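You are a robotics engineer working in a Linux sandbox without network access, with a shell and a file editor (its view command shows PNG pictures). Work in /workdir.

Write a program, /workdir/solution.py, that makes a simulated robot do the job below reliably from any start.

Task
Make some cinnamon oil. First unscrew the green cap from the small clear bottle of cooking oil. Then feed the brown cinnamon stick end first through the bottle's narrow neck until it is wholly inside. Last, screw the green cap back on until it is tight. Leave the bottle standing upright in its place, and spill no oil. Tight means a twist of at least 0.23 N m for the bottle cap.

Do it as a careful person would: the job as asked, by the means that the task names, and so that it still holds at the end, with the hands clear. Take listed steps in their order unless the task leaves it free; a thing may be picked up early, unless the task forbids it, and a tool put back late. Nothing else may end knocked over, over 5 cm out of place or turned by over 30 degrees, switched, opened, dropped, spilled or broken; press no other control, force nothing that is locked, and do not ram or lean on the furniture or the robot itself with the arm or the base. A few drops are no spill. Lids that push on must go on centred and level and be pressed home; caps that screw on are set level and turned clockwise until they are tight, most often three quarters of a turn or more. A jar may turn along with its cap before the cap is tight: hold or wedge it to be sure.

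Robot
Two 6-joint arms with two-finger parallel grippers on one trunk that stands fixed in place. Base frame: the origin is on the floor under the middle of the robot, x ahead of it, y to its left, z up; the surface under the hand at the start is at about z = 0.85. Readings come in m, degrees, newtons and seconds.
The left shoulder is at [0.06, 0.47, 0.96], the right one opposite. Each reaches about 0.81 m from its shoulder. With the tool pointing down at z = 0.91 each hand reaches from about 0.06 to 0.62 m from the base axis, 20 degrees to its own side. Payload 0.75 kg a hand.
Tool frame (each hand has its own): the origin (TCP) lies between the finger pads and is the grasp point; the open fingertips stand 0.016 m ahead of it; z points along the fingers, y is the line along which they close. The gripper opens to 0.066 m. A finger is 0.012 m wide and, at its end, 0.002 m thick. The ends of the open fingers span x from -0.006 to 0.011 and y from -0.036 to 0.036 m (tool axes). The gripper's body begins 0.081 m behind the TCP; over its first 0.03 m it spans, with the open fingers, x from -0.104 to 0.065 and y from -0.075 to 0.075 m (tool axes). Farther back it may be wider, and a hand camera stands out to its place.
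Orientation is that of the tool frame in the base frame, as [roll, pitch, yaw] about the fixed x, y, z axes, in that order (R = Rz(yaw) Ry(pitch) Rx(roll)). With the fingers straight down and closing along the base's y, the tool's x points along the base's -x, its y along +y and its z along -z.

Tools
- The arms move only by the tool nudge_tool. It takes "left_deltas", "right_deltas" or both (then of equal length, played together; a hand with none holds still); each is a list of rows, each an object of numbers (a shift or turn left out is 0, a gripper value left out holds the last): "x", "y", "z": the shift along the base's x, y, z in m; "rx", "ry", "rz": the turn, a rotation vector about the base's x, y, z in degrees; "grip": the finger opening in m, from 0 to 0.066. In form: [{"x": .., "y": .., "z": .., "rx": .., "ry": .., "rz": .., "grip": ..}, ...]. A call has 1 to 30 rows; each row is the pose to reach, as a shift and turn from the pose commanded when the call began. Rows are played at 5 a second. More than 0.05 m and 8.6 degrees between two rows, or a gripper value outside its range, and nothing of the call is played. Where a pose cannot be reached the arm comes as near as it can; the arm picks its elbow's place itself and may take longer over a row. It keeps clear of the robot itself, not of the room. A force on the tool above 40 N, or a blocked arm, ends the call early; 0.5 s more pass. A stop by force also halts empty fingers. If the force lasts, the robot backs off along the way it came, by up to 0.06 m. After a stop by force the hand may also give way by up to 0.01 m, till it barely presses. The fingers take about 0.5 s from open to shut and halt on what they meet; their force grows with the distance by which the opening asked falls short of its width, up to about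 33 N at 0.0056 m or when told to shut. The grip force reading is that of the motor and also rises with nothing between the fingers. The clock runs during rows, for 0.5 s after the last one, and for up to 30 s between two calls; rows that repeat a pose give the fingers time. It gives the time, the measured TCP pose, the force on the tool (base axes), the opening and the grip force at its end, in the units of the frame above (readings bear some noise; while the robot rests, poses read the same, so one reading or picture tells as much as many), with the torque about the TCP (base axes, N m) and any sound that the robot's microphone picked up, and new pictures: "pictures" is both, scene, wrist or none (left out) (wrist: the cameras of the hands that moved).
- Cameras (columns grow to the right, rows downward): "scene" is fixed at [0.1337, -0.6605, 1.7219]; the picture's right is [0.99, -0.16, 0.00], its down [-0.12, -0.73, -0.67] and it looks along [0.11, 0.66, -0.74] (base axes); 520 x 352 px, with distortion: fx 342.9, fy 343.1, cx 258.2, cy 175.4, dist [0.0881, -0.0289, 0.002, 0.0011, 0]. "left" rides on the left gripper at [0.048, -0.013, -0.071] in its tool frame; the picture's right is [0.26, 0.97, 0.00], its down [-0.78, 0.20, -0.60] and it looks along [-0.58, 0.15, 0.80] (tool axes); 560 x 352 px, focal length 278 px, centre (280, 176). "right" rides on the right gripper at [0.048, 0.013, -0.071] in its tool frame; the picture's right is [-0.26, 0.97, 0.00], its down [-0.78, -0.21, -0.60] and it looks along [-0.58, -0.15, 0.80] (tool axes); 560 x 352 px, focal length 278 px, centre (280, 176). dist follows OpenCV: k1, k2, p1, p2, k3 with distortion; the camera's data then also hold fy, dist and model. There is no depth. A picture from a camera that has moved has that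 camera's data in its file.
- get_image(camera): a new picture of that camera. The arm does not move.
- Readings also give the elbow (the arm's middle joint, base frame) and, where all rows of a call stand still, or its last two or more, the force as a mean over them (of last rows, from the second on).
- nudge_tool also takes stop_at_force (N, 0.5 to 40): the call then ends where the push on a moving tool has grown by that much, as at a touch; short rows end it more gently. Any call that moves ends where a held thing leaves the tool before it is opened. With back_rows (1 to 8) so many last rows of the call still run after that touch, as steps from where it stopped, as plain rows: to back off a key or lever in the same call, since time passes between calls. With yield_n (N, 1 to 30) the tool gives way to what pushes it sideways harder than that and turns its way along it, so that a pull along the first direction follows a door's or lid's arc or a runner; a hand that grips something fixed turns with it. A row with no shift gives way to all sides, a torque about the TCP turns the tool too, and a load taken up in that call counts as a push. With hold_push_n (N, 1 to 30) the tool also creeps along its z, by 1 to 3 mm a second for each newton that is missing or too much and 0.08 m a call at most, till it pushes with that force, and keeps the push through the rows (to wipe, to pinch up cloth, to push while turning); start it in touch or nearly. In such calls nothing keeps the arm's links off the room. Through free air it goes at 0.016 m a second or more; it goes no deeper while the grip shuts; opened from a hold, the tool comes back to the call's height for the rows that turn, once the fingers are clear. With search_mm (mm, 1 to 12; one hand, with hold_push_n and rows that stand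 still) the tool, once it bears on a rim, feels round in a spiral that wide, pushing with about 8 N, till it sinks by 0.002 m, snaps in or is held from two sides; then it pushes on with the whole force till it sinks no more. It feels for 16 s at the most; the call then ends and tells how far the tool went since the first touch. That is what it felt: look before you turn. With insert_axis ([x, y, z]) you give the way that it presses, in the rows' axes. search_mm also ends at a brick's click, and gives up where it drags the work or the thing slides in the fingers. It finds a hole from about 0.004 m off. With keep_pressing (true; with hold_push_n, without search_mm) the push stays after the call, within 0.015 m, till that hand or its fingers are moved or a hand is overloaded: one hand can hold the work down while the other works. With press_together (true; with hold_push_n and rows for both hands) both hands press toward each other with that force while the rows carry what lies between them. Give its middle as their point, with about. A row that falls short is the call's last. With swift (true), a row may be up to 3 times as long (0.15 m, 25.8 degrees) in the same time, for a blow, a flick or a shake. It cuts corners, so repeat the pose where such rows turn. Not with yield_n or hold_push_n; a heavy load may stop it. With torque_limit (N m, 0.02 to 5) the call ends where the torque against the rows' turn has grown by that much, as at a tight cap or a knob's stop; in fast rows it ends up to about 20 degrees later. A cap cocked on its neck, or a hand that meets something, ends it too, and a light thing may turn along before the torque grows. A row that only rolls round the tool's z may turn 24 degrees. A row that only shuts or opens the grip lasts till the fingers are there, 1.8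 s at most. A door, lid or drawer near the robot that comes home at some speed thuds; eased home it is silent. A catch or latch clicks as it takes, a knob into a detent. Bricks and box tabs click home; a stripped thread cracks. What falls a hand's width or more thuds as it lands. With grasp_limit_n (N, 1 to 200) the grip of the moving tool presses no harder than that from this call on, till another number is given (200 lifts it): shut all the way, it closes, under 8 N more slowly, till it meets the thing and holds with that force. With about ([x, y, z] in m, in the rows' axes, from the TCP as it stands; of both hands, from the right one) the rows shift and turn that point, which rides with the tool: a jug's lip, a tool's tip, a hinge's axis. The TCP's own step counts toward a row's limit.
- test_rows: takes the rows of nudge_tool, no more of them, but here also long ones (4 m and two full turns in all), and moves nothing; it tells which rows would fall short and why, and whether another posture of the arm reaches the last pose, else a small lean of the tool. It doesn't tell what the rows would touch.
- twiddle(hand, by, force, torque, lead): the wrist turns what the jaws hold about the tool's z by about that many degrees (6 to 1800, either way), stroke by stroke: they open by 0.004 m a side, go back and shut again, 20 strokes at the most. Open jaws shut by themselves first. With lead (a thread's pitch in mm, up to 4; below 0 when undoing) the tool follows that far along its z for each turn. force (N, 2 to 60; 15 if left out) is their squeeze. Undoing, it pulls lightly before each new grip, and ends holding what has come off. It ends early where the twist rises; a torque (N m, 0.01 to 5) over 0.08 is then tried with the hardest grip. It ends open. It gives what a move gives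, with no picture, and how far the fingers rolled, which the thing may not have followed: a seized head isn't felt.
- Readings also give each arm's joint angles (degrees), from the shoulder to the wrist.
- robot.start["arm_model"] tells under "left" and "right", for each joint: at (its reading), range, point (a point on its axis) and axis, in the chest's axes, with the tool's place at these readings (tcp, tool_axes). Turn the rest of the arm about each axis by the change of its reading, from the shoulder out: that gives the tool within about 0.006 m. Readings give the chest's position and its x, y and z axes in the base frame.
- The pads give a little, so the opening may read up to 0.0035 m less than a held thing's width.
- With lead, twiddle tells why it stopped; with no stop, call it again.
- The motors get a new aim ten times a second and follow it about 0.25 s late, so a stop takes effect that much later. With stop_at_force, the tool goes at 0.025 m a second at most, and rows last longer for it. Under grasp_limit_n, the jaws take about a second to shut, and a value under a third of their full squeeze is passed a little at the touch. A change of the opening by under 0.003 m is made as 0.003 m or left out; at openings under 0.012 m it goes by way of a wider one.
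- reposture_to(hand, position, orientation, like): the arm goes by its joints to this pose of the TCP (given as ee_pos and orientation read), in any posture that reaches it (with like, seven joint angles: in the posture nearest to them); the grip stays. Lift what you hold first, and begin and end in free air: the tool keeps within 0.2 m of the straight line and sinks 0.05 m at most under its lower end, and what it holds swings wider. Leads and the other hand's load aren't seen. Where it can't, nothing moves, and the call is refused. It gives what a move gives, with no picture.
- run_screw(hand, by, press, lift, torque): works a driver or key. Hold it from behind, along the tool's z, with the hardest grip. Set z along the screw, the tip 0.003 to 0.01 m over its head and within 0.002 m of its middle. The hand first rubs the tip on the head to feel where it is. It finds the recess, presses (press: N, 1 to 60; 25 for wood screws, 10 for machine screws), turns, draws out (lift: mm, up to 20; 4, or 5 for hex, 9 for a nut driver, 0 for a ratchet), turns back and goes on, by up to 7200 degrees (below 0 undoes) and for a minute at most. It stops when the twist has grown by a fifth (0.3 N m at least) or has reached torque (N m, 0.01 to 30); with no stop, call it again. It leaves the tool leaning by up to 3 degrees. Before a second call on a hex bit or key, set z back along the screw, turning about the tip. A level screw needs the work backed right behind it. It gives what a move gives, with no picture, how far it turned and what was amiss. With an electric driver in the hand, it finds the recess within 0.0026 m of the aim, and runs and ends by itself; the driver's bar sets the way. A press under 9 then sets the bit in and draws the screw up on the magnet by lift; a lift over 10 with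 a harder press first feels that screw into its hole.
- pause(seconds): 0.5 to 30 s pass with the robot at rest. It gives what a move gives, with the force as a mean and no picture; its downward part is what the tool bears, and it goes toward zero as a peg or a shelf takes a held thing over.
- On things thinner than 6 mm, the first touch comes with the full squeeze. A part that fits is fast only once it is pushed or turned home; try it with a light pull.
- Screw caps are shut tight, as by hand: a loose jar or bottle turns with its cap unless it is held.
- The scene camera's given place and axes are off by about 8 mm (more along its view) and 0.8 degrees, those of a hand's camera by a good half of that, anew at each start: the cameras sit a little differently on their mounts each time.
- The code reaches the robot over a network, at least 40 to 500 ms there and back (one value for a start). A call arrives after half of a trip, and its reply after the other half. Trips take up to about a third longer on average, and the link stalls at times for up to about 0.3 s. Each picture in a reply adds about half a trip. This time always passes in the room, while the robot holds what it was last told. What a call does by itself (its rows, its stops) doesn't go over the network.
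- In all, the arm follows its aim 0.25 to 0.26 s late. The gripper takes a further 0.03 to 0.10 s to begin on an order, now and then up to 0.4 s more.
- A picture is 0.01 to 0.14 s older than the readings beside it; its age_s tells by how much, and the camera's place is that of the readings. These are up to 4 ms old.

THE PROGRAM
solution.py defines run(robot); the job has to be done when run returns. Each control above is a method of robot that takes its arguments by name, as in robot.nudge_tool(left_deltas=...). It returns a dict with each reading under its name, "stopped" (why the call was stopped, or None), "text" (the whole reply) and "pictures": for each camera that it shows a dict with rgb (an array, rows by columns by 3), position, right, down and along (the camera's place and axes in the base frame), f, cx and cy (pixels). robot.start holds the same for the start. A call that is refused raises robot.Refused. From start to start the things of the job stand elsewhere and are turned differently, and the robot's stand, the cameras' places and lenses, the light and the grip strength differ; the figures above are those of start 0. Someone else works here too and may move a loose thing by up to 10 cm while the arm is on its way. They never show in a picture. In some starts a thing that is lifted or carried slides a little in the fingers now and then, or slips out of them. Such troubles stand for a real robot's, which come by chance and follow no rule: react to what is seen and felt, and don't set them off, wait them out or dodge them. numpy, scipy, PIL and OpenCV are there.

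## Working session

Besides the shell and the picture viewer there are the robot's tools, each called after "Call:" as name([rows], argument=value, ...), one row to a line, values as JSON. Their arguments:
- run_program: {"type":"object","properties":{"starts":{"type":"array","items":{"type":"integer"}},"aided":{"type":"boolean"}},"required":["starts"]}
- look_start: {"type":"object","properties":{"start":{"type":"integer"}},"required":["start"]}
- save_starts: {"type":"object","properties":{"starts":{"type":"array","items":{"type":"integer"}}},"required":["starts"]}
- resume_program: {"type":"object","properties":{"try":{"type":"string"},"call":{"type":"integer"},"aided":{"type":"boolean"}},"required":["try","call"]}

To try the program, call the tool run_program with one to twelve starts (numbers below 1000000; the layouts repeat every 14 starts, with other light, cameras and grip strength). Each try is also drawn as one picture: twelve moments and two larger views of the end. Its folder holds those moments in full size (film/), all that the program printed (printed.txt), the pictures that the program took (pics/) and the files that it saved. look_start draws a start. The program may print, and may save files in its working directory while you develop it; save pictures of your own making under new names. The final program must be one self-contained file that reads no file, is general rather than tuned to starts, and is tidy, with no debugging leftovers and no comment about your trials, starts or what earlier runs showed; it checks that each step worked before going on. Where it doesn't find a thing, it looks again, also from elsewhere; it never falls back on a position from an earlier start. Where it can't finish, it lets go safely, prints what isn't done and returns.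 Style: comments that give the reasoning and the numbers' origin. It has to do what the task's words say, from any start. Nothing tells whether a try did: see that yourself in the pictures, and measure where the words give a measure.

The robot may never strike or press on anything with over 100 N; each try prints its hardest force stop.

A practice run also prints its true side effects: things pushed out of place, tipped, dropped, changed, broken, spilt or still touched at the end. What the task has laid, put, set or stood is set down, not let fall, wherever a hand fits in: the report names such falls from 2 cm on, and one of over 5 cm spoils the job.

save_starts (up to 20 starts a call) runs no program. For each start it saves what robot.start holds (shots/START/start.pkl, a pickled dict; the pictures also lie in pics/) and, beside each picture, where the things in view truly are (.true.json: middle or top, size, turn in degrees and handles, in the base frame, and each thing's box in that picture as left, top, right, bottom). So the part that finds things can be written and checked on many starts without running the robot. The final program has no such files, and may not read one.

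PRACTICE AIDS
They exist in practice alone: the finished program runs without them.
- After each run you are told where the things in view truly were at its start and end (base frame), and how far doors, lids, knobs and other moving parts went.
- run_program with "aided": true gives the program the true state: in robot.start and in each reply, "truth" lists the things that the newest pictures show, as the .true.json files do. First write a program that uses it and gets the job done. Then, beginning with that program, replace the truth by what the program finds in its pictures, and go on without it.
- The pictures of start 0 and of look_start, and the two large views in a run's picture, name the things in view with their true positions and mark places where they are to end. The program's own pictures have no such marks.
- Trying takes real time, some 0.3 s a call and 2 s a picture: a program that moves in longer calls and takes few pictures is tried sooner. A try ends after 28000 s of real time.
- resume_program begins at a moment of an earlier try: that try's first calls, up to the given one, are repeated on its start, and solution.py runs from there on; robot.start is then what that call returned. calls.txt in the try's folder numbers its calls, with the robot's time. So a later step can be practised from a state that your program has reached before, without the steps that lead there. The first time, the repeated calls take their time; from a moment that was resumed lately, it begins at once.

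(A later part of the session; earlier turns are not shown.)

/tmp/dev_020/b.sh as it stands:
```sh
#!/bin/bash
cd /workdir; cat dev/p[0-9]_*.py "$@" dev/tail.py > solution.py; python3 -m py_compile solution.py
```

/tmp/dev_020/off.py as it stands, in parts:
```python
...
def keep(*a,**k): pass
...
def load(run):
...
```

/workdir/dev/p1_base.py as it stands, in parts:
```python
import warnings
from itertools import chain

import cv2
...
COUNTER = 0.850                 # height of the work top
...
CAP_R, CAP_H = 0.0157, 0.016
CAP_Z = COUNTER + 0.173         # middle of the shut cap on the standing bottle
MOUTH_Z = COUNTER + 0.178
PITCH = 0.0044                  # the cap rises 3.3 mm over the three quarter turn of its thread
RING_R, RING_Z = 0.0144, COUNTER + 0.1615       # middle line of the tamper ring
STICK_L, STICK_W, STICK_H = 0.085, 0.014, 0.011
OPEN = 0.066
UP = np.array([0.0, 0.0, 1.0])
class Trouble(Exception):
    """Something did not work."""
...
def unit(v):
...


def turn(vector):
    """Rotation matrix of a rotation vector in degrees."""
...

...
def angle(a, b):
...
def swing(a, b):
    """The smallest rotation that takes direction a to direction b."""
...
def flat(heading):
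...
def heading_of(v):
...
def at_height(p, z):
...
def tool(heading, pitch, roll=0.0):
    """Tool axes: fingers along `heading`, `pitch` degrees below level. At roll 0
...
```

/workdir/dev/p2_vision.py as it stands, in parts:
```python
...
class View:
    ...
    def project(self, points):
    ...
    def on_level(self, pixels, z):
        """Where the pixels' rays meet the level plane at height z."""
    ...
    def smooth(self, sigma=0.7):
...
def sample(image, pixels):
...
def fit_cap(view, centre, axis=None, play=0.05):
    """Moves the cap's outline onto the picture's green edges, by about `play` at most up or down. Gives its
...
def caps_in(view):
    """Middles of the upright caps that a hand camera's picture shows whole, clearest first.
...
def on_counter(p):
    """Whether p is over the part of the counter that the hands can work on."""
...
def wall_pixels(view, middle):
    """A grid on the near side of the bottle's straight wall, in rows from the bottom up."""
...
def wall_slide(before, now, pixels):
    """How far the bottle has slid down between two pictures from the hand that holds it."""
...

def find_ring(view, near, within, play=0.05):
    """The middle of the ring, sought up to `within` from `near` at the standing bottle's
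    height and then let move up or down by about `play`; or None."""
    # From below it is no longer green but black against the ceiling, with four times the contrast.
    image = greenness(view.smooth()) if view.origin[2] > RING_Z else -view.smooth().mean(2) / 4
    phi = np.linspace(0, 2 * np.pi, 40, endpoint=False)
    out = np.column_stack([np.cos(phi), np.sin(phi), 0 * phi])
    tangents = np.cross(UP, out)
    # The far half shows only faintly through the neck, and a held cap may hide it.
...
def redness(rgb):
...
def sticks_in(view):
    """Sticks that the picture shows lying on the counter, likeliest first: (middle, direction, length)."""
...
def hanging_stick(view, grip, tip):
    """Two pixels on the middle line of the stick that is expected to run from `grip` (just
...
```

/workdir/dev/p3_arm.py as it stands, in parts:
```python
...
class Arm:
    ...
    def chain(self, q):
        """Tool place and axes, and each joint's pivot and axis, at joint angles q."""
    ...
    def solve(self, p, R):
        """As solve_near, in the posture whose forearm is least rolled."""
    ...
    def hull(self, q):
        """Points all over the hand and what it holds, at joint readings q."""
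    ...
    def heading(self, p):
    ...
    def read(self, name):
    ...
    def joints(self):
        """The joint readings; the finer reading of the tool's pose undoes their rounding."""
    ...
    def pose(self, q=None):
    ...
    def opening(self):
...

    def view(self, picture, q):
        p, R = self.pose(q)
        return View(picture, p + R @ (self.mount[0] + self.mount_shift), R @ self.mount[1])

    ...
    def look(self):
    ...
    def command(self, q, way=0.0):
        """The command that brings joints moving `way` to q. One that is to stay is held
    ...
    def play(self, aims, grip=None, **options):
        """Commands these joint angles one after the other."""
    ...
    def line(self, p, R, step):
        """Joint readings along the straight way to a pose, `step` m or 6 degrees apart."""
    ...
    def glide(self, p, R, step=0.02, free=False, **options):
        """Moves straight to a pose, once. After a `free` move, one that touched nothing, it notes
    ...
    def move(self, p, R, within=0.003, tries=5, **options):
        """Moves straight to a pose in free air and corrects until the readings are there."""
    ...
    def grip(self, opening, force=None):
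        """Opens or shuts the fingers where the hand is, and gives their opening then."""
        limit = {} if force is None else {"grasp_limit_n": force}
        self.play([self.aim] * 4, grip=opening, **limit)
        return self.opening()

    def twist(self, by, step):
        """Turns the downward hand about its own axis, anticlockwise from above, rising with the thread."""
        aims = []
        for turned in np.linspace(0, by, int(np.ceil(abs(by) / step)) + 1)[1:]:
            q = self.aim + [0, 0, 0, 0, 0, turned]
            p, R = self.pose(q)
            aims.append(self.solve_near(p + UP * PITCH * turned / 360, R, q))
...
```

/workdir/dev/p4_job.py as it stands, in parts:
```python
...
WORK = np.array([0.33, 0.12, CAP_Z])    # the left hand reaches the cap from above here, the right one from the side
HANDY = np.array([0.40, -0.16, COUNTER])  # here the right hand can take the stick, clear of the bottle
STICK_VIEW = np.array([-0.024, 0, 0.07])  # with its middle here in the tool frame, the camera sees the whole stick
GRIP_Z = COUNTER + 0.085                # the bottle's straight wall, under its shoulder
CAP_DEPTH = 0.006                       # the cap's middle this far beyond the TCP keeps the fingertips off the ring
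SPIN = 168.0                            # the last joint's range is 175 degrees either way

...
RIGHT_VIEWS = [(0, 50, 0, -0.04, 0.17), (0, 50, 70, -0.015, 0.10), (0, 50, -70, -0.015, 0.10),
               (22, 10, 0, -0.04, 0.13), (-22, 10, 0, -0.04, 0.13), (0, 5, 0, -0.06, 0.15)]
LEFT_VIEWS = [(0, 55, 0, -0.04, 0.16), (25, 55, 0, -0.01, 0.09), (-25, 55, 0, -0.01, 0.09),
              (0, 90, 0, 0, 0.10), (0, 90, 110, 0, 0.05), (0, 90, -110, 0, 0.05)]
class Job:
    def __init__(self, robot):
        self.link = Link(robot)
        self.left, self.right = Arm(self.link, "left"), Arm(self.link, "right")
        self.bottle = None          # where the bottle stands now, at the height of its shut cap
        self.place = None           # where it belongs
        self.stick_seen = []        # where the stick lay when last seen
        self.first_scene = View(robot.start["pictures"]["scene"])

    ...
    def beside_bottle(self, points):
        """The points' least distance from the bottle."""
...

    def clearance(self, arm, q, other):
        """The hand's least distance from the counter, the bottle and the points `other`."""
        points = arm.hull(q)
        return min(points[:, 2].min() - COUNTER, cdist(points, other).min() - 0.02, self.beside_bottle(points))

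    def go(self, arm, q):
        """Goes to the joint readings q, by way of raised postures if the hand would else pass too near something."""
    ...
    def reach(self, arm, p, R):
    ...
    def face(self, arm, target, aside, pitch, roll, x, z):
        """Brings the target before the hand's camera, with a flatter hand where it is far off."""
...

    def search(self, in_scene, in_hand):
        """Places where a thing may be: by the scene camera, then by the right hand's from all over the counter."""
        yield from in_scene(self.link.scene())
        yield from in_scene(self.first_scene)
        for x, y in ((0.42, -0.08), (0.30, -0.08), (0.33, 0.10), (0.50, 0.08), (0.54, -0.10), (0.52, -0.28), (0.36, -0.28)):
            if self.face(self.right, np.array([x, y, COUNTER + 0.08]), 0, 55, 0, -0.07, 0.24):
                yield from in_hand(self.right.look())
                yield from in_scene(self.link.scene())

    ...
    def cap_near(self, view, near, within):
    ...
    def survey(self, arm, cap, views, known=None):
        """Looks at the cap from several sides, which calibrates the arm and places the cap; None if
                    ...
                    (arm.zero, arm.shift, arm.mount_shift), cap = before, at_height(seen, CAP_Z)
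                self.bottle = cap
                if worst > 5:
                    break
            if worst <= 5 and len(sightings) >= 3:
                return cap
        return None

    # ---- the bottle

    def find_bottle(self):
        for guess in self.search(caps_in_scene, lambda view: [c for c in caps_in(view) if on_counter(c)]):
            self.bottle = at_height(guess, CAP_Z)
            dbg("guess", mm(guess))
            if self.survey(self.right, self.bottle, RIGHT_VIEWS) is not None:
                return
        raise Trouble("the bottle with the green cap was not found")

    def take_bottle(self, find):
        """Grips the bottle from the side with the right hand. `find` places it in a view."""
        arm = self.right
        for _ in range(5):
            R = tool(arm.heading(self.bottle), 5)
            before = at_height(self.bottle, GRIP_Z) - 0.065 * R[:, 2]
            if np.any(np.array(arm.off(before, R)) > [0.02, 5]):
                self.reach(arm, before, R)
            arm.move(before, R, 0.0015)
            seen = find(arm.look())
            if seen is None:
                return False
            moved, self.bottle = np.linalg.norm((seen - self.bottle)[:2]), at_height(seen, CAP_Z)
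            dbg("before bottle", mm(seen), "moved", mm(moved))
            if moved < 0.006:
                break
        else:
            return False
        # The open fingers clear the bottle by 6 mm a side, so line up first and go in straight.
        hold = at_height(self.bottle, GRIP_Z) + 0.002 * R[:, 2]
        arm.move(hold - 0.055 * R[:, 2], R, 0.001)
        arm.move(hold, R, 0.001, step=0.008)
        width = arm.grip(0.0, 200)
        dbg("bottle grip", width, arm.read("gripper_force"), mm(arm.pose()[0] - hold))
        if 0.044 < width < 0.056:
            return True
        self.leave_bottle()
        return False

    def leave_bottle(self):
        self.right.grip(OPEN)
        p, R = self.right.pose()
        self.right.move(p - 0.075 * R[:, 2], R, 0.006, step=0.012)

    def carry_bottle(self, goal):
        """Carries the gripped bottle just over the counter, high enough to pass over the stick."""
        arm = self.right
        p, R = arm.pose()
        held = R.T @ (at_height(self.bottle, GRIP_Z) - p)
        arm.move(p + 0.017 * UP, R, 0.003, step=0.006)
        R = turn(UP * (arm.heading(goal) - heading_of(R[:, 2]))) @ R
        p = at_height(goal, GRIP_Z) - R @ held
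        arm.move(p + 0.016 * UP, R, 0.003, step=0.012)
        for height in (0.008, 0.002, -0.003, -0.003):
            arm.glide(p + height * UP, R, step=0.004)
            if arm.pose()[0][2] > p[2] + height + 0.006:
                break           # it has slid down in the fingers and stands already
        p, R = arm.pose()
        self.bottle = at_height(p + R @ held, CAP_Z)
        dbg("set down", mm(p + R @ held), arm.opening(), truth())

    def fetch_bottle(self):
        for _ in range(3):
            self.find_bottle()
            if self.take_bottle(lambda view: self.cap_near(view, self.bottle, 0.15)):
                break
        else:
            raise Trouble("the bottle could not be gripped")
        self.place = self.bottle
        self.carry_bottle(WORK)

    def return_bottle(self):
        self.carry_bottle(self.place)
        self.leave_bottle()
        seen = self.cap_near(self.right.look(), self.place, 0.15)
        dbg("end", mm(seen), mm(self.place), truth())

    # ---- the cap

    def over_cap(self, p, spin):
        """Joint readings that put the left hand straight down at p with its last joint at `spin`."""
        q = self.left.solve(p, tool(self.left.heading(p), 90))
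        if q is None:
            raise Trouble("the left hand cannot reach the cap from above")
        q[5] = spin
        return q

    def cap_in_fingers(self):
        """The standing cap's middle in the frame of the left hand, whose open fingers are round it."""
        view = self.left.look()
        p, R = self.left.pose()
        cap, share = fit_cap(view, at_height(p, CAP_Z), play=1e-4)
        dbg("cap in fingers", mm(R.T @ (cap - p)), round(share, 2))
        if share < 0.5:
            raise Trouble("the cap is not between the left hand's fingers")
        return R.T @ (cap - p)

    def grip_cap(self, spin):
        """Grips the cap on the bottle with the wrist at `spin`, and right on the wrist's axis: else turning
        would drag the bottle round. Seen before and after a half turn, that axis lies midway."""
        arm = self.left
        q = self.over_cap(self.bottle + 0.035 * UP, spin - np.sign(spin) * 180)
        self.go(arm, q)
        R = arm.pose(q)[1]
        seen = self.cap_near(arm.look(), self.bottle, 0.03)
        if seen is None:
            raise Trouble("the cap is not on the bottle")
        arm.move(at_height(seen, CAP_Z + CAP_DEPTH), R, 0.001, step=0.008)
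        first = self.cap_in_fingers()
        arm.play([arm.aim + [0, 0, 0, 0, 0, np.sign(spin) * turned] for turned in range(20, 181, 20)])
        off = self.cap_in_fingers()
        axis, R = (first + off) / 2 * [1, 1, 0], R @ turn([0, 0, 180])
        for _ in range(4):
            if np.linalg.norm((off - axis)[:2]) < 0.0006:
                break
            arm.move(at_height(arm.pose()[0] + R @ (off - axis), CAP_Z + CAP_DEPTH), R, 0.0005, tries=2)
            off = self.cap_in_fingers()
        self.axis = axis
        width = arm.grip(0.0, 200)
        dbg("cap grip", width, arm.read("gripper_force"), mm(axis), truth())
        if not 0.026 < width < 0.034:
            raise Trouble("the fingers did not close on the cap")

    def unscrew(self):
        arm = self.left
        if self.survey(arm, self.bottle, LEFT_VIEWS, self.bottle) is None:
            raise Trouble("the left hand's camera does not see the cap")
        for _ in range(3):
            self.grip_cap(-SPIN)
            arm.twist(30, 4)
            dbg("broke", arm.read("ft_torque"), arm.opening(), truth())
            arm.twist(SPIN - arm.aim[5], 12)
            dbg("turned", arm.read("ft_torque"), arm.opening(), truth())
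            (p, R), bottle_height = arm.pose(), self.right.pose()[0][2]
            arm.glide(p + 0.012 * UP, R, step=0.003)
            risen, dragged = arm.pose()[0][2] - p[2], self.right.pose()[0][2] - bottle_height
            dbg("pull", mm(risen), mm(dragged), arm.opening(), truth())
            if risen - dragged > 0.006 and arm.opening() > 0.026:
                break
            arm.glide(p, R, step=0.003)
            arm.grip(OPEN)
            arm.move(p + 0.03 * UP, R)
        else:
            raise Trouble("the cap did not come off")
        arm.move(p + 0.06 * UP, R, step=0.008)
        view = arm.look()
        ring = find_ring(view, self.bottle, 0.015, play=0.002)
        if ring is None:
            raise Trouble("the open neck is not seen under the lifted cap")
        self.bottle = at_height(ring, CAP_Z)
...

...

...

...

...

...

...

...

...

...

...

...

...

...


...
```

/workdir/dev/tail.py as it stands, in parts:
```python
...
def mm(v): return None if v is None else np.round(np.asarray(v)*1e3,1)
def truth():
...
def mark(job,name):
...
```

View /workdir/dev/m.png

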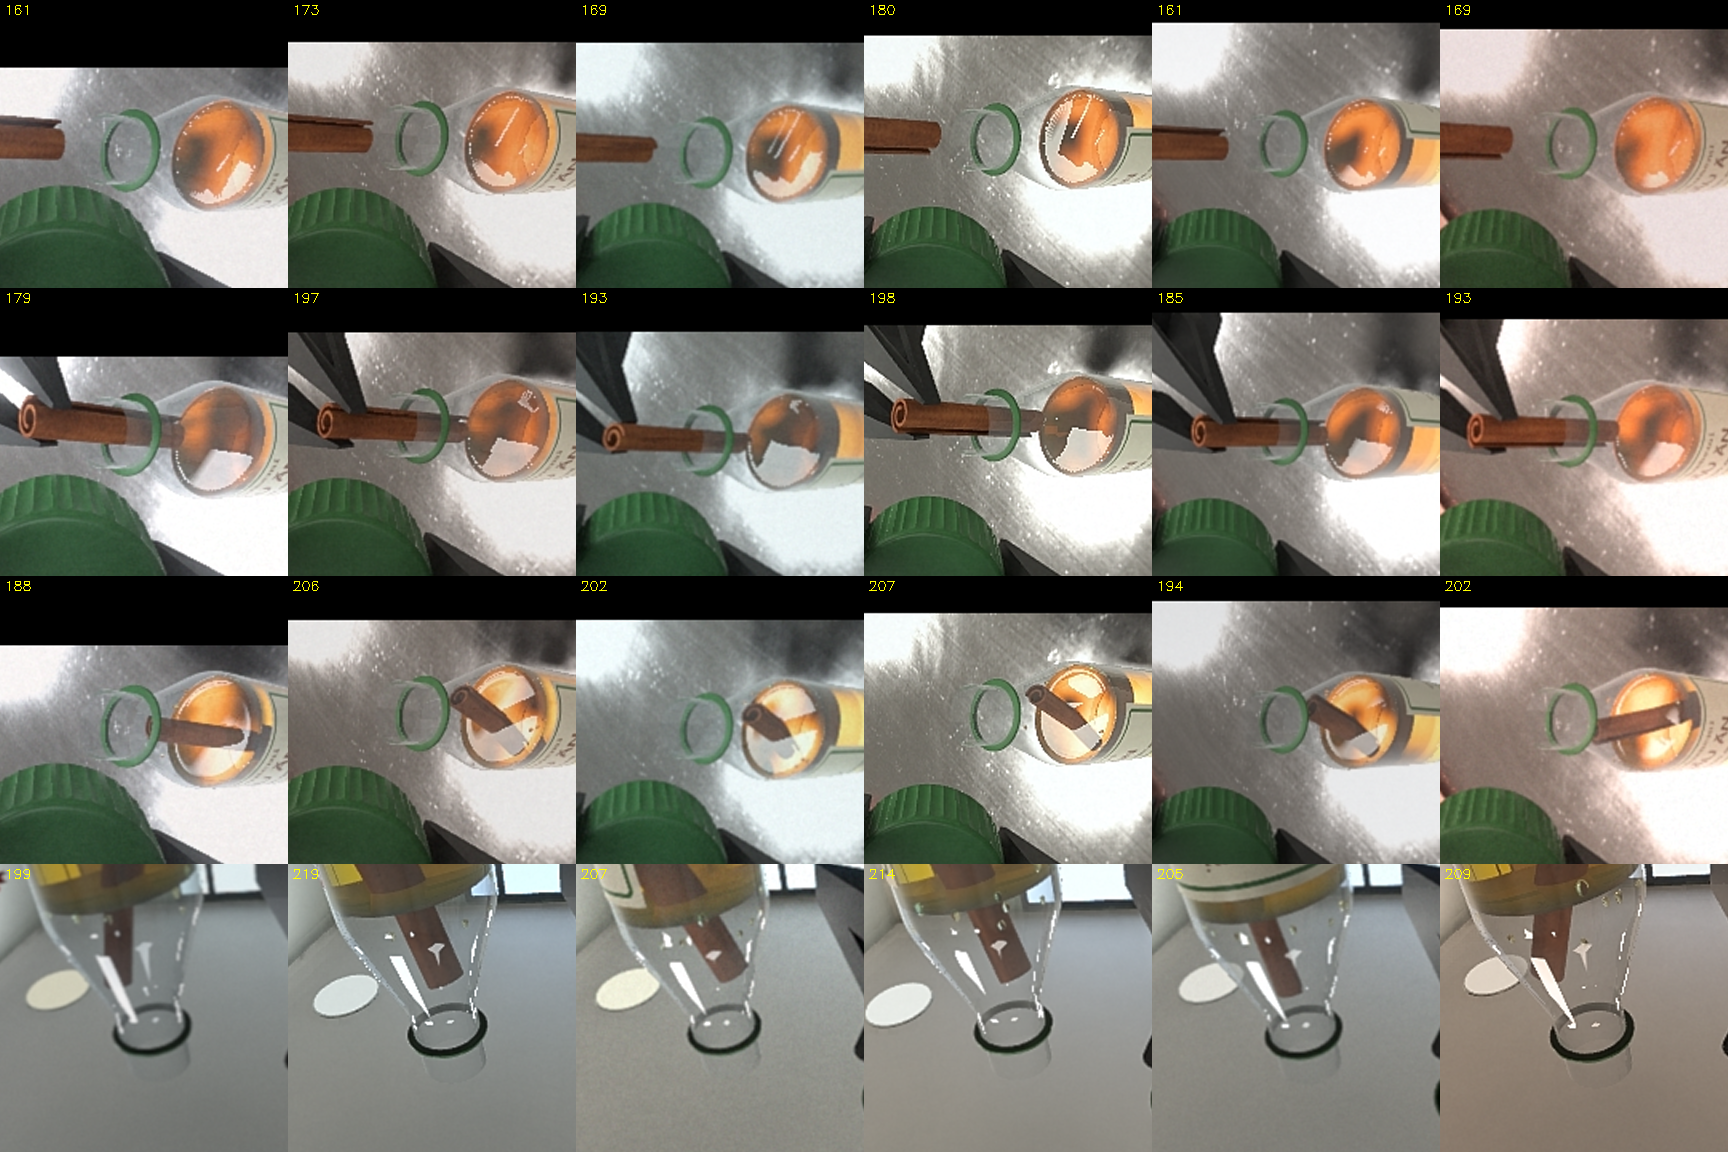

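```bash
cd /workdir; python3 - <<'E'
s=open('dev/p4_job.py').read()
head=s[:s.index("    # ---- the bottle\n")]
head=head.replace('''        self.stick_seen = []        # where the stick lay when last seen
''','''        self.shut = True            # whether the cap is on it
        self.holding = False        # whether the right hand has its fingers round it
        self.stick_seen = []        # where the stick lay when last seen
        self.stick = None           # once picked up: its free end and its direction in the right hand's frame
        self.cap_depth = CAP_DEPTH  # how far beyond the left TCP the held cap's middle was last seen
''')
head=head.replace('''    def search(self, in_scene, in_hand):''','''    def withdraw(self, arm, by=0.075):
        """Opens the hand and backs it off along its fingers."""
        arm.grip(OPEN)
        arm.load = np.zeros((0, 3))
        p, R = arm.pose()
        arm.move(p - by * R[:, 2], R, 0.008, step=0.012)

    def lay_down(self, arm, spot):
        """Puts what the hand holds on the counter: the fingertips stop 2 mm short of it."""
        p, R = at_height(spot, COUNTER + 0.019), tool(arm.heading(spot), 85)
        self.reach(arm, p + 0.08 * UP, R)
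        arm.glide(p + 0.012 * UP, R, step=0.008)
        arm.glide(p, R, step=0.004)
        self.withdraw(arm)

    def empty_right_hand(self):
        """Frees the right hand of the bottle or the stick, from wherever a move has ended."""
        arm = self.right
        p, R = arm.pose()
        if self.holding:
            self.withdraw(arm)
            self.holding = False
        elif arm.grips(STICK_GRIP):
            # It may hang in the neck: draw it out upward first.
            if self.beside_bottle(p + arm.load @ R.T) < 0.02:
                arm.move(at_height(p, MOUTH_Z + STICK_L + 0.01), R, 0.006, step=0.006)
            self.lay_down(arm, HANDY)
        elif self.clearance(arm, arm.joints()) < 0.02:
            self.withdraw(arm)
        elif arm.opening() < OPEN - 0.005:
            arm.grip(OPEN)
        arm.load = np.zeros((0, 3))

    def search(self, in_scene, in_hand):''')
head=head.replace('''    def clearance(self, arm, q, other):
        """The hand's least distance from the counter, the bottle and the points `other`."""
        points = arm.hull(q)
        return min(points[:, 2].min() - COUNTER, cdist(points, other).min() - 0.02, self.beside_bottle(points))
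''','''    def clearance(self, arm, q, other=None):
        """The hand's least distance from the counter, the bottle and the other hand's points."""
        points = arm.hull(q)
        apart = 1.0 if other is None else cdist(points, other).min() - 0.02
        return min(points[:, 2].min() - COUNTER, self.beside_bottle(points), apart)
''')
head=head.replace('''SPIN = 168.0 ''','''PINCH = np.array([0.004, 0, 0.0115])    # the stick lies here in the tool frame, between the last 9 mm of the pads
STUB = 0.018                            # and this much of it stands out behind them, so that a small slide does not lose it
# Openings that tell that the fingers hold a thing: its width, less up to 3.5 mm that the pads give.
BOTTLE_GRIP, CAP_GRIP, STICK_GRIP = (0.044, 0.056), (0.026, 0.034), (0.007, 0.017)
SPIN = 168.0 ''')
head=head.replace('''STICK_VIEW =''','''SPARE = np.array([0.32, 0.24, COUNTER])   # a free spot before the left arm
STICK_VIEW =''')
body='''    # ---- the bottle

    def find_bottle(self):
        if self.shut:
            for guess in self.search(caps_in_scene, lambda view: [cap for cap in caps_in(view) if on_counter(cap)]):
                self.bottle = at_height(guess, CAP_Z)
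                dbg("guess", mm(guess))
                if self.survey(self.right, self.bottle, RIGHT_VIEWS) is not None:
                    return
        else:       # the ring is too thin for the scene camera
            for ring in self.search(lambda view: [], lambda view: [find_ring(view, view.on_level(view.centre, RING_Z), 0.12)]):
                if ring is not None:
                    self.bottle = at_height(ring, CAP_Z)
                    return
        raise Trouble("the oil bottle was not found")

    def face_bottle(self):
        """Lines the open right hand up before the standing bottle, and gives that last view of it. The
        fingers clear it by only 6 mm a side, so this goes on till a look no longer changes the aim."""
        arm, seen = self.right, self.bottle
        self.empty_right_hand()
        for _ in range(8):
            if seen is None:
                self.find_bottle()
            R = tool(arm.heading(self.bottle), 5)
            before = at_height(self.bottle, GRIP_Z) - 0.065 * R[:, 2]
            if np.any(np.array(arm.off(before, R)) > [0.025, 5]):
                self.reach(arm, before, R)
            arm.move(before, R, 0.0015, tries=3)
            view = arm.look()
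            seen = self.cap_near(view, self.bottle, 0.15) if self.shut else find_ring(view, self.bottle, 0.03)
            if seen is not None:
                moved, self.bottle = np.linalg.norm((seen - self.bottle)[:2]), at_height(seen, CAP_Z)
                dbg("before bottle", mm(seen), "moved", mm(moved), truth())
                if moved < 0.004:
                    return view
        raise Trouble("the oil bottle is not where it was seen")

    def hold_bottle(self):
        """Grips the bottle from the side, once the right hand faces it."""
        arm = self.right
        R = tool(arm.heading(self.bottle), 5)
        self.holding = True
        arm.move(at_height(self.bottle, GRIP_Z) + 0.002 * R[:, 2], R, 0.0015, tries=3, step=0.008)
        arm.grip(0.0, 200)
        dbg("bottle grip", arm.opening(), arm.read("gripper_force"), truth())
        if not arm.grips(BOTTLE_GRIP):
            raise Trouble("the fingers did not close on the bottle")
        if self.place is None:
            self.place = self.bottle

    def carry_bottle(self, goal):
        """Carries the held bottle towards the goal, 20 mm over the counter: enough for a slide in the fingers, too
        little to fall over from. Dragged it would tip, so every 50 mm a look tells whether it has slid."""
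        arm, start, slid = self.right, at_height(self.bottle, GRIP_Z), 0.0
        gripped = arm.look()
        wall, (p, R0) = wall_pixels(gripped, start), arm.pose()
        held = R0.T @ (start - p)
        try:
            for stage in np.linspace(start, at_height(goal, GRIP_Z), int(np.linalg.norm((goal - start)[:2]) / 0.05) + 2):
                R = turn(UP * (arm.heading(stage) - arm.heading(start))) @ R0
                arm.move(stage - R @ held + (0.02 + slid) * UP, R, 0.004, step=0.01)
                before, slid = slid, wall_slide(gripped, arm.look(), wall)
                dbg("stage", mm(slid), mm(arm.pose()[0] + R @ held), truth())
                if slid > 0.022 or slid - before > 0.014:
                    break       # it touches the counter, or the fingers near its shoulder: take it anew
        finally:
            p, R = arm.pose()
            floor = GRIP_Z - (R @ held)[2] + slid
            for height in (0.008, 0.002, -0.003, -0.003):
                if arm.pose()[0][2] > floor + height:
                    arm.glide(at_height(p, floor + height), R, step=0.004)
                if arm.pose()[0][2] > floor + height + 0.006:
                    break       # it stands already
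            self.bottle = at_height(arm.pose()[0] + R @ held, CAP_Z)
            dbg("set down", mm(arm.pose()[0] + R @ held), arm.opening(), truth())

    def bring_bottle(self, goal):
        """Sees to it that the bottle stands at the goal, and leaves the right hand facing it."""
        for _ in range(6):
            view = self.face_bottle()
            if np.linalg.norm((self.bottle - goal)[:2]) < 0.012:
                return view
            self.hold_bottle()
            self.carry_bottle(goal)
        raise Trouble("the bottle could not be carried")

    def fetch_bottle(self):
        self.bring_bottle(WORK)
        if self.survey(self.left, self.bottle, LEFT_VIEWS, self.bottle) is None:
            raise Trouble("the left hand's camera does not see the cap")

    def return_bottle(self):
        self.go(self.left, self.left.home)
        self.bring_bottle(self.place)
        self.go(self.right, self.right.home)

    # ---- the cap

    def over_bottle(self, height, spin):
        """Brings the left hand straight down over the bottle, with its last joint at `spin`; gives its axes."""
        arm, p = self.left, self.bottle + height * UP
        q = arm.solve(p, tool(arm.heading(p), 90))
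        if q is None:
            raise Trouble("the left hand cannot reach the bottle from above")
        q[5] = spin
        self.go(arm, q)
        return arm.pose(q)[1]

    def cap_in_fingers(self, z):
        """The middle of the cap at height z, in the frame of the left hand whose open fingers are round it."""
        view = self.left.look()
        p, R = self.left.pose()
        cap, _, share = fit_cap(view, at_height(p, z), play=1e-4)
        dbg("cap in fingers", mm(R.T @ (cap - p)), round(share, 2))
        if share < 0.5:
            raise Trouble("the cap is not between the left hand's fingers")
        return R.T @ (cap - p)

    def grip_cap(self, z, spin):
        """Grips the cap at height z on the bottle, if it is there, with the wrist at `spin` and right on the wrist's
        axis: else turning would drag the bottle round. Seen before and after a half turn, that axis lies midway."""
        arm = self.left
        if arm.grips(CAP_GRIP) or arm.opening() < OPEN - 0.005 or self.clearance(arm, arm.joints()) < 0.01:
            self.withdraw(arm, 0.03)
        R = self.over_bottle(0.04, spin - np.sign(spin) * 180)
        seen = self.cap_near(arm.look(), self.bottle, 0.03)
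        if seen is None:
            return False
        arm.move(at_height(seen, z + CAP_DEPTH), R, 0.0015, tries=3, step=0.008)
        first = self.cap_in_fingers(z)
        arm.play([arm.aim + [0, 0, 0, 0, 0, np.sign(spin) * 180]])
        off = self.cap_in_fingers(z)
        aim, R = at_height((first + off) / 2, CAP_DEPTH), R @ turn([0, 0, 180])
        for _ in range(6):
            if np.all(np.abs(off - aim) < [0.0007, 0.0007, 0.0015]):
                break
            arm.glide(arm.pose()[0] + R @ (off - aim), R, free=True)
            off = self.cap_in_fingers(z)
        arm.grip(0.0, 200)
        dbg("cap grip", arm.opening(), arm.read("gripper_force"), mm(aim), truth())
        if not arm.grips(CAP_GRIP):
            raise Trouble("the fingers did not close on the cap")
        return True

    def unscrew(self):
        arm = self.left
        if not (self.holding and self.right.grips(BOTTLE_GRIP)):
            self.face_bottle()
            self.hold_bottle()
        lifted = arm.grips(CAP_GRIP) and arm.pose()[0][2] > CAP_Z + 0.03
        if not lifted and self.grip_cap(CAP_Z, -SPIN):
            arm.twist(30, 4)        # slowly while it is tight
            arm.twist(SPIN - arm.aim[5], 8)
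            dbg("turned", arm.read("ft_torque"), arm.opening(), truth())
            # A light pull tells whether it is off: else the hand stays down or the bottle comes along.
            (p, R), bottle_height = arm.pose(), self.right.pose()[0][2]
            arm.glide(p + 0.014 * UP, R, step=0.003)
            risen, dragged = arm.pose()[0][2] - p[2], self.right.pose()[0][2] - bottle_height
            dbg("pull", mm(risen), mm(dragged), arm.opening(), truth())
            if risen - dragged < 0.006:
                arm.glide(p, R, step=0.003)
                raise Trouble("the cap has not come off")
            arm.move(p + 0.06 * UP, R, 0.005, step=0.008)
        if find_ring(arm.look(), self.bottle, 0.015) is None:
            raise Trouble("the open neck is not seen")
        self.shut, self.cap_depth = False, CAP_DEPTH
        self.watch(-25)

    def held_cap(self, view):
        """The middle of the held cap's open side and the cap's axis, in the left hand's frame."""
        p, R = self.left.pose()
        for deeper in (0, 0.005, 0.01):     # it may have slid towards the fingertips
            cap, axis, share = fit_cap(view, p + R @ [0, 0, self.cap_depth + deeper], -R[:, 2])
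            if share > 0.7:
                self.cap_depth = (cap - p) @ R[:, 2]
                dbg("held cap", mm(R.T @ (cap - p)), np.degrees(axis @ R)[:2].round(1), round(share, 2))
                return (cap - CAP_H / 2 * axis - p) @ R, axis @ R
        raise Trouble("the cap is not seen in the left hand")

    def set_cap_on(self):
        """Sets the cap level on the neck and lets it go. It has about 1 mm of play there, so the hand's camera steers it by
        the ring till it hovers close over the mouth. The bottle is left free to centre itself."""
        arm = self.left
        if not arm.grips(CAP_GRIP):
            self.regain_cap()
        upright = self.over_bottle(0.065, SPIN)
        hover = 0.012
        for _ in range(24):
            view = arm.look()
            p, R = arm.pose()
            (rim, axis), ring = self.held_cap(view), find_ring(view, self.bottle, 0.012, play=1e-4)
            if ring is None:
                arm.move(self.bottle + 0.065 * UP, upright, 0.005)
                raise Trouble("the open neck is not seen under the cap")
            self.bottle, mouth = at_height(ring, CAP_Z), at_height(ring, MOUTH_Z)
            # A tilt of a few degrees is within the fit's error, and within the cap's play.
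            level = swing(upright @ axis, UP) @ upright if angle(axis, -UP) > 5 else upright
            gap = p + R @ rim - mouth
            dbg("gap", mm(gap), truth())
            if np.linalg.norm(gap[:2]) < 0.0007 and gap[2] < 0.0055:
                # Try it 5 mm deep. On the rim it would stay behind, or tilt in the fingers.
                arm.glide(mouth - 0.005 * UP - level @ rim, level, step=0.003)
                rim, axis = self.held_cap(arm.look())
                p, R = arm.pose()
                dbg("tried", mm(p + R @ rim - mouth), angle(R @ axis, UP), truth())
                if (p + R @ rim)[2] < MOUTH_Z - 0.0025 and angle(R @ axis, UP) < 7:
                    arm.glide(mouth - 0.011 * UP - level @ rim, level, step=0.003)
                    dbg("seated", mm(arm.pose()[0] + R @ rim - mouth), truth())
                    self.withdraw(arm, 0.03)
                    self.shut = True
                    return
                arm.glide(at_height(p + R @ rim, MOUTH_Z + 0.008) - R @ rim, R, step=0.004)
            else:
                arm.glide(mouth + hover * UP - level @ rim, level, step=0.008, free=True)
                hover = 0.004
        raise Trouble("the cap does not go over the neck")

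    def regain_cap(self):
        raise Trouble("the cap is lost")

    def tighten(self):
        """One clockwise stroke of the wrist. Gives how far it turned and the greatest twist beyond the wrist's
        own friction. The twist builds up over the last 30 degrees of the thread, to about 0.4 N m at its end."""
        arm = self.left
        arm.lean(-0.003 * UP)
        start, readings, since = arm.joints()[5], [], 0
        while arm.aim[5] > -SPIN and since < 28:
            step = 4 if since else 14
            arm.twist(-step, 5)
            readings.append(arm.read("ft_torque")[2])
            twist = readings[-1] - min(np.median(readings), 0.15)
            if twist > 0.45:
                break
            since = since + 4 if twist > 0.12 else 0
        dbg("tight", readings[-9:], round(start - arm.joints()[5]), np.median(readings), arm.opening(), truth())
        return start - arm.joints()[5], max(readings[-3:]) - min(np.median(readings), 0.15)

    def screw_on(self):
        if not self.shut:
            self.bring_bottle(WORK)
            self.set_cap_on()
        self.face_bottle()
        self.hold_bottle()
        turned = 0
        for _ in range(2):
            if not self.grip_cap(CAP_Z + 0.75 * PITCH, SPIN):
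                raise Trouble("the cap is not on the neck")
            stroke, twist = self.tighten()
            turned += stroke
            self.withdraw(self.left, 0.04)
            if twist > TIGHT:
                break
        # A cap that binds long before its three quarter turn sits askew; one that never binds has not taken the thread.
        if twist <= TIGHT or turned < 200:
            self.unscrew()
            raise Trouble("the cap has not taken the thread")

    # ---- the stick

    def find_stick(self):
        """The lying stick's middle and direction, seen closely by the right hand's camera."""
        for middle, _, _ in chain(self.stick_seen, self.search(sticks_in, sticks_in)):
            dbg("stick guess", mm(middle))
            if self.face(self.right, middle, 0, 75, 0, -0.04, 0.17):
                self.stick_seen = sticks_in(self.right.look())[:1]
                if self.stick_seen:
                    dbg("stick", self.stick_seen)
                    return self.stick_seen[0][:2]
        raise Trouble("the cinnamon stick was not found")

    def stick_grip(self, middle, way):
        """How to pinch the lying stick: the hand's pose, and the direction of the end that stays free.
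        That is None if it can only be had by its middle with a slanting hand, to fetch it nearer."""
        arm = self.right
        # Pinched with much lean it would later hang from a steep hand, which hardly reaches the bottle.
        grips = [(4 * abs(lean - 10), lean, 0, STICK_L / 2 - STUB) for lean in (10, 18, 0, 25)]
        # Fingers that close askew swivel the light stick into line.
        grips += [(500 + lean + 2 * abs(skew), lean, skew, 0) for lean in (25, 33, 40) for skew in range(-45, 46, 15)]
        choices = []
        for free in (way, -way):
            for cost, lean, skew, back in grips:
                R = tool(heading_of(free) + skew, 90 - lean)
                p = middle - back * free - R @ PINCH
                p[2] = COUNTER + 0.001 - (R @ [0.0093, 0, 0.016])[2]    # the fingers' lowest corner just off the counter
                choices.append((cost + 0.3 * angle(flat(arm.heading(p)), flat(heading_of(free) + skew)), p, R, free if back else None))
        for _, p, R, free in sorted(choices, key=lambda choice: choice[0]):
            if np.linalg.norm(p - 0.2 * R[:, 2] - arm.shoulder) < 0.61:
                qs = [arm.solve(at, R) for at in (p, middle - R @ STICK_VIEW)]
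                if all(q is not None and q[2] > 30 and self.beside_bottle(arm.hull(q)) > 0.015 for q in qs):
                    return p, R, free
        raise Trouble("the cinnamon stick is out of reach")

    def pinch_stick(self):
        """Goes down to the stick and pinches it, unless the looks on the way show that it has been moved.
        Tells whether it is now held by one end."""
        arm = self.right
        middle, way = self.find_stick()
        p, R, free = self.stick_grip(middle, way)
        self.reach(arm, middle - R @ STICK_VIEW, R)
        for allowed in (0.012, 0.006):
            self.stick_seen = sticks_in(arm.look())[:1]
            dbg("stick close", [(mm(m - middle), round(abs(w @ way), 3), mm(l)) for m, w, l in self.stick_seen], free, truth())
            if not self.stick_seen or np.linalg.norm(self.stick_seen[0][0] - middle) > allowed or abs(self.stick_seen[0][1] @ way) < 0.98:
                return False
            p, middle = p + self.stick_seen[0][0] - middle, self.stick_seen[0][0]
            arm.move(p - 0.02 * R[:, 2], R, 0.002, grip=0.05, step=0.01)
        for _ in range(2):
            arm.glide(p, R, step=0.005)
        dbg("down", mm(arm.pose()[0] - p), arm.read("force"))
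        arm.grip(0.0, 15)       # half the full squeeze: rolled bark is brittle
        p, R = arm.pose()
        dbg("stick grip", arm.opening(), arm.read("gripper_force"), truth())
        if not arm.grips(STICK_GRIP):
            return False
        if free is None:
            arm.move(p + 0.012 * UP, R, 0.004, step=0.005)
            p, R = at_height(HANDY, p[2]), turn(UP * (arm.heading(HANDY) - heading_of(R[:, 2]))) @ R
            arm.move(p + 0.012 * UP, R, 0.004, step=0.012)
            arm.glide(p, R, step=0.004)
            self.stick_seen = [(HANDY, way, STICK_L)]
            return False
        self.stick, self.stick_seen = (R.T @ (middle + STICK_L / 2 * free - p), R.T @ free), []
        arm.load = self.stick[0] - np.outer([0, 0.03], self.stick[1])
        arm.move(p + 0.055 * unit(UP - R[:, 2]), R, 0.008, step=0.01)
        dbg("stick up", arm.opening(), mm(self.stick[0]), truth())
        return True

    def watch(self, aside):
        """Has the left hand's camera look at the bottle's mouth from the side, past the cap in its fingers."""
        if not self.face(self.left, at_height(self.bottle, MOUTH_Z + 0.025), aside, 38, -90, 0, 0.12):
            raise Trouble("the left hand cannot look at the bottle's mouth")

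    def stick_pose(self, height):
        """The right hand's pose that hangs the stick upright with its end `height` over the mouth."""
        tip, way = self.stick
        R = tool(self.right.heading(self.bottle) + 30, 10, 180)
        R = swing(R @ way, -UP) @ R
        return at_height(self.bottle, MOUTH_Z + height) - R @ tip, R

    def sight_stick(self):
        """The held stick as the left camera sees it, in the right hand's frame: the eye, the normal of the plane through the
        stick's middle line, and the ray to its end. The ring places the camera, so that all is relative to the mouth."""
        view = self.left.look()
        ring = find_ring(view, self.bottle, 0.015)
        if ring is None:
            raise Trouble("the bottle's mouth is not seen")
        view.origin = view.origin + at_height(self.bottle, RING_Z) - ring
        p, R = self.right.pose()
        tip, way = p + R @ self.stick[0], R @ self.stick[1]
        pixels = hanging_stick(view, tip - 0.05 * way, tip)
        keep("stick", pixels=pixels, guess=view.project(np.array([tip - 0.05 * way, tip])), ring=ring)
        if pixels is None:
            raise Trouble("the stick is not seen over the mouth")
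        rays = view.ray(pixels) @ R
        return (view.origin - p) @ R, unit(np.cross(*rays)), rays[1]

    def place_stick(self, sights):
        """Fits the stick's end and direction in the hand to the sights; gives how far that shifts the end."""
        tip, way = self.stick

        def misfit(x):
            end, gaps = tip + x[:3], []
            for eye, normal, ray in sights:
                # Its middle line is good to half a pixel, its blunt end to three.
                gaps += [(end - eye) @ normal / 0.0003, unit(way + x[3:]) @ normal / 0.01,
                         (end - eye) @ np.cross(normal, ray) / 0.002]
            return np.r_[gaps, x[:3] / 0.01, x[3:] / 0.2]
        x = least_squares(misfit, np.zeros(6), x_scale=0.01).x
        self.stick = tip + x[:3], unit(way + x[3:])
        self.right.load = self.stick[0] - np.outer([0, 0.03], self.stick[1])
        dbg("stick fit", mm(x[:3]), round(angle(way, self.stick[1]), 1), truth())
        return np.linalg.norm(x[:3])

    def feed_stick(self):
        """Hangs the stick over the mouth, where it has 4 mm of play all round, and lowers it in as far as the fingers allow."""
        arm = self.right
        p, R = self.stick_pose(0.03)
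        self.reach(arm, p - 0.07 * flat(heading_of(R[:, 2])) + 0.01 * UP, R)
        arm.move(p, R)
        for side in (25, -25, 25, -25, 25):
            sights = [self.sight_stick()]
            self.watch(side)
            shift = self.place_stick(sights + [self.sight_stick()])
            if shift < 0.003:
                break
            arm.move(*self.stick_pose(0.015), 0.002, step=0.006)
        else:
            raise Trouble("the stick does not keep still in the fingers")
        arm.move(*self.stick_pose(0.008), 0.0012, step=0.006)
        arm.glide(*self.stick_pose(-0.01), step=0.005)
        eye, normal, _ = self.sight_stick()
        p, R = arm.pose()
        beside = abs(((at_height(self.bottle, MOUTH_Z) - p) @ R - eye) @ normal)
        dbg("in", mm(beside), mm(p - self.stick_pose(-0.01)[0]), truth())
        if beside > 0.007 or arm.off(*self.stick_pose(-0.01))[0] > 0.007:
            raise Trouble("the stick has missed the mouth")
        depth = (self.stick[0] - PINCH) @ self.stick[1] - 0.02
        arm.glide(*self.stick_pose(-depth), step=0.005)
        dbg("deep", mm(depth), mm(arm.pose()[0] - self.stick_pose(-depth)[0]), truth())
        arm.grip(0.04)
        self.withdraw(arm)
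        dbg("dropped", truth())

    def put_stick_in(self):
        view = self.bring_bottle(WORK)
        # A stick that slipped from the fingers over the mouth may be inside already.
        if self.stick is not None and stick_inside(view, self.bottle):
            return
        self.watch(-25)
        for _ in range(8):
            if self.pinch_stick():
                break
            self.withdraw(self.right, 0.03)
        else:
            raise Trouble("the cinnamon stick could not be picked up")
        mark(self, "feed_stick")
        self.feed_stick()
        if not stick_inside(self.face_bottle(), self.bottle):
            raise Trouble("the cinnamon stick is not seen wholly inside the bottle")

    # ---- giving up

    def let_go(self):
        """Puts down whatever the hands hold and takes them out of the way."""
        def empty_left_hand():
            if self.left.grips(CAP_GRIP) and not self.shut:
                self.lay_down(self.left, SPARE)
            else:
                self.withdraw(self.left, 0.04)

        for step in (empty_left_hand, self.empty_right_hand, lambda: self.go(self.left, self.left.home),
                     lambda: self.place is None or self.bring_bottle(self.place), self.empty_right_hand,
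                     lambda: self.go(self.right, self.right.home)):
            with suppress(Trouble):
                step()


STEPS = [(Job.check_cameras, "checking the cameras"),
         (Job.fetch_bottle, "fetching the bottle"),
         (Job.unscrew, "unscrewing the cap"),
         (Job.put_stick_in, "putting the cinnamon stick in"),
         (Job.screw_on, "screwing the cap on tight"),
         (Job.return_bottle, "standing the bottle in its place")]


def run(robot):
    job = Job(robot)
    for number, (step, name) in enumerate(STEPS):
        mark(job, step.__name__)
        # Each step begins by looking at how things stand, so after a setback it can simply be run again.
        for _ in range(5):
            try:
                step(job)
                break
            except Trouble as trouble:
                print(f"Setback in {name}: {trouble}.")
                dbg("TROUBLE", trouble, truth())
        else:
            job.let_go()
            print("Not done:", ", ".join(name for _, name in STEPS[number:]) + ".")
            return
    print("Done: the stick is in the oil, the cap is tight and the bottle stands in its place.")
'''
head=head.replace("SPIN = 168.0 ","TIGHT = 0.30                            # N m; the 0.23 asked for, and the scatter of the wrist's friction\nSPIN = 168.0 ")
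open('dev/p4_job.py','w').write(head+body)

s=open('dev/p3_arm.py').read()
s=s.replace('''        self.play([self.aim] * 4, grip=opening, **limit)
        return self.opening()
''','''        self.play([self.aim] * 4, grip=opening, **limit)

    def lean(self, shift):
        """Has the hand press on what it touches, as if to move on by `shift`."""
        q = self.joints()
        p, R = self.pose(q)
        goal = self.line(p + shift, R, 1.0)[-1]
        self.play([self.command(goal, goal - q)])
''').replace('"""Opens or shuts the fingers where the hand is, and gives their opening then."""','"""Opens or shuts the fingers where the hand is."""')
s=s.replace('''    def view(self, picture, q):''','''    def grips(self, widths):
        return widths[0] < self.opening() < widths[1] and self.read("gripper_force") > 5

    def view(self, picture, q):''')
open('dev/p3_arm.py','w').write(s)
s=open('dev/p1_base.py').read()
s=s.replace("import warnings\n","import warnings\nfrom contextlib import suppress\n")
open('dev/p1_base.py','w').write(s)
s=open('dev/p2_vision.py').read()
s=s.replace("def find_ring(view, near, within, play=0.05):","def find_ring(view, near, within, play=0.002):")
s+='''

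def stick_inside(view, bottle):
    """Whether a view from below shows the stick afloat in the open bottle: against the
    ceiling, its top stands out of the oil into the shoulder, and the neck is clear."""
    red = redness(view.smooth())
    sideways = np.linspace(-0.016, 0.016, 17)[:, None, None] * flat(heading_of(bottle - view.origin) + 90)
    shoulder, neck = (sample(red, view.project(at_height(bottle, RING_Z) + sideways + np.linspace(*heights, 10)[:, None] * UP))
                      for heights in ((-0.036, -0.024), (0.004, 0.02)))
    brown = np.percentile(neck, 25) + 0.08
    dbg("inside", np.mean(shoulder > brown).round(2), np.mean(neck > brown).round(2))
    return np.mean(shoulder > brown) > 0.08 and np.mean(neck > brown) < 0.15
'''
open('dev/p2_vision.py','w').write(s)
E
cat > /tmp/a.py <<'E'
exec(open('/workdir/dev/off.py').read().split("if __name__")[0])
import re
for d in sorted(glob.glob('/workdir/runs/021_*')):
    L,V=load(d.split('/')[-1]); t=open(d+'/dbg.txt').read(); o=[]
    def dbg(*a): o.append(tuple(float(x) for x in a[1:]))
    for k,p in re.findall(r'\[(\d+) \d+s\] before bottle \[([^]]*)\]',t):
        v=V[max(i for i in V if i<int(k))]; stick_inside(v,np.array(p.split(),float)/1e3)
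    k=int(re.findall(r'\[(\d+) \d+s\] down',t)[-1]); ks=[i for i in V if i<k][-2:]
    a,b=(sticks_in(V[i]) for i in ks)
    print(d[-7:],o,[((m-a[0][0])*1e3).round(1) for m,w,l in b])
E
python3 /tmp/a.py; dev/b.sh
```

```text
start13 [(1.0, 0.33), (0.17, 0.0)] [array([-1.6, -0.1, -0. ])]
start15 [(1.0, 0.41), (0.44, 0.0)] [array([-0.3, -0.8,  0. ])]
start16 [(1.0, 0.36), (0.39, 0.0)] [array([ 0. , -0.2,  0. ])]
start17 [(1.0, 0.35), (0.4, 0.0)] [array([-0.5, -0.5,  0. ])]
start18 [(1.0, 0.35), (0.25, 0.0)] [array([-1.5, -0.4,  0. ])]
start19 [(1.0, 0.3), (0.39, 0.0)] [array([-1.1,  3.2,  0. ])]
start20 [(1.0, 0.36), (0.41, 0.0)] [array([-1.9, -0.3,  0. ]), array([227.3, -71.6,   0. ])]
start21 [(1.0, 0.38), (0.39, 0.0)] [array([-1. , -0.2,  0. ])]
start22 [(1.0, 0.39), (0.29, 0.0)] [array([0.8, 0.3, 0. ])]
start23 [(1.0, 0.33), (0.35, 0.0)] [array([ 1.1, -0.2,  0. ]), array([ 133.8, -182.9,    0. ])]
start24 [(1.0, 0.34), (0.18, 0.0)] [array([ 0.5, -0.7, -0. ])]
start25 [(1.0, 0.38), (0.21, 0.0)] [array([-0. ,  0.8, -0. ])]
```

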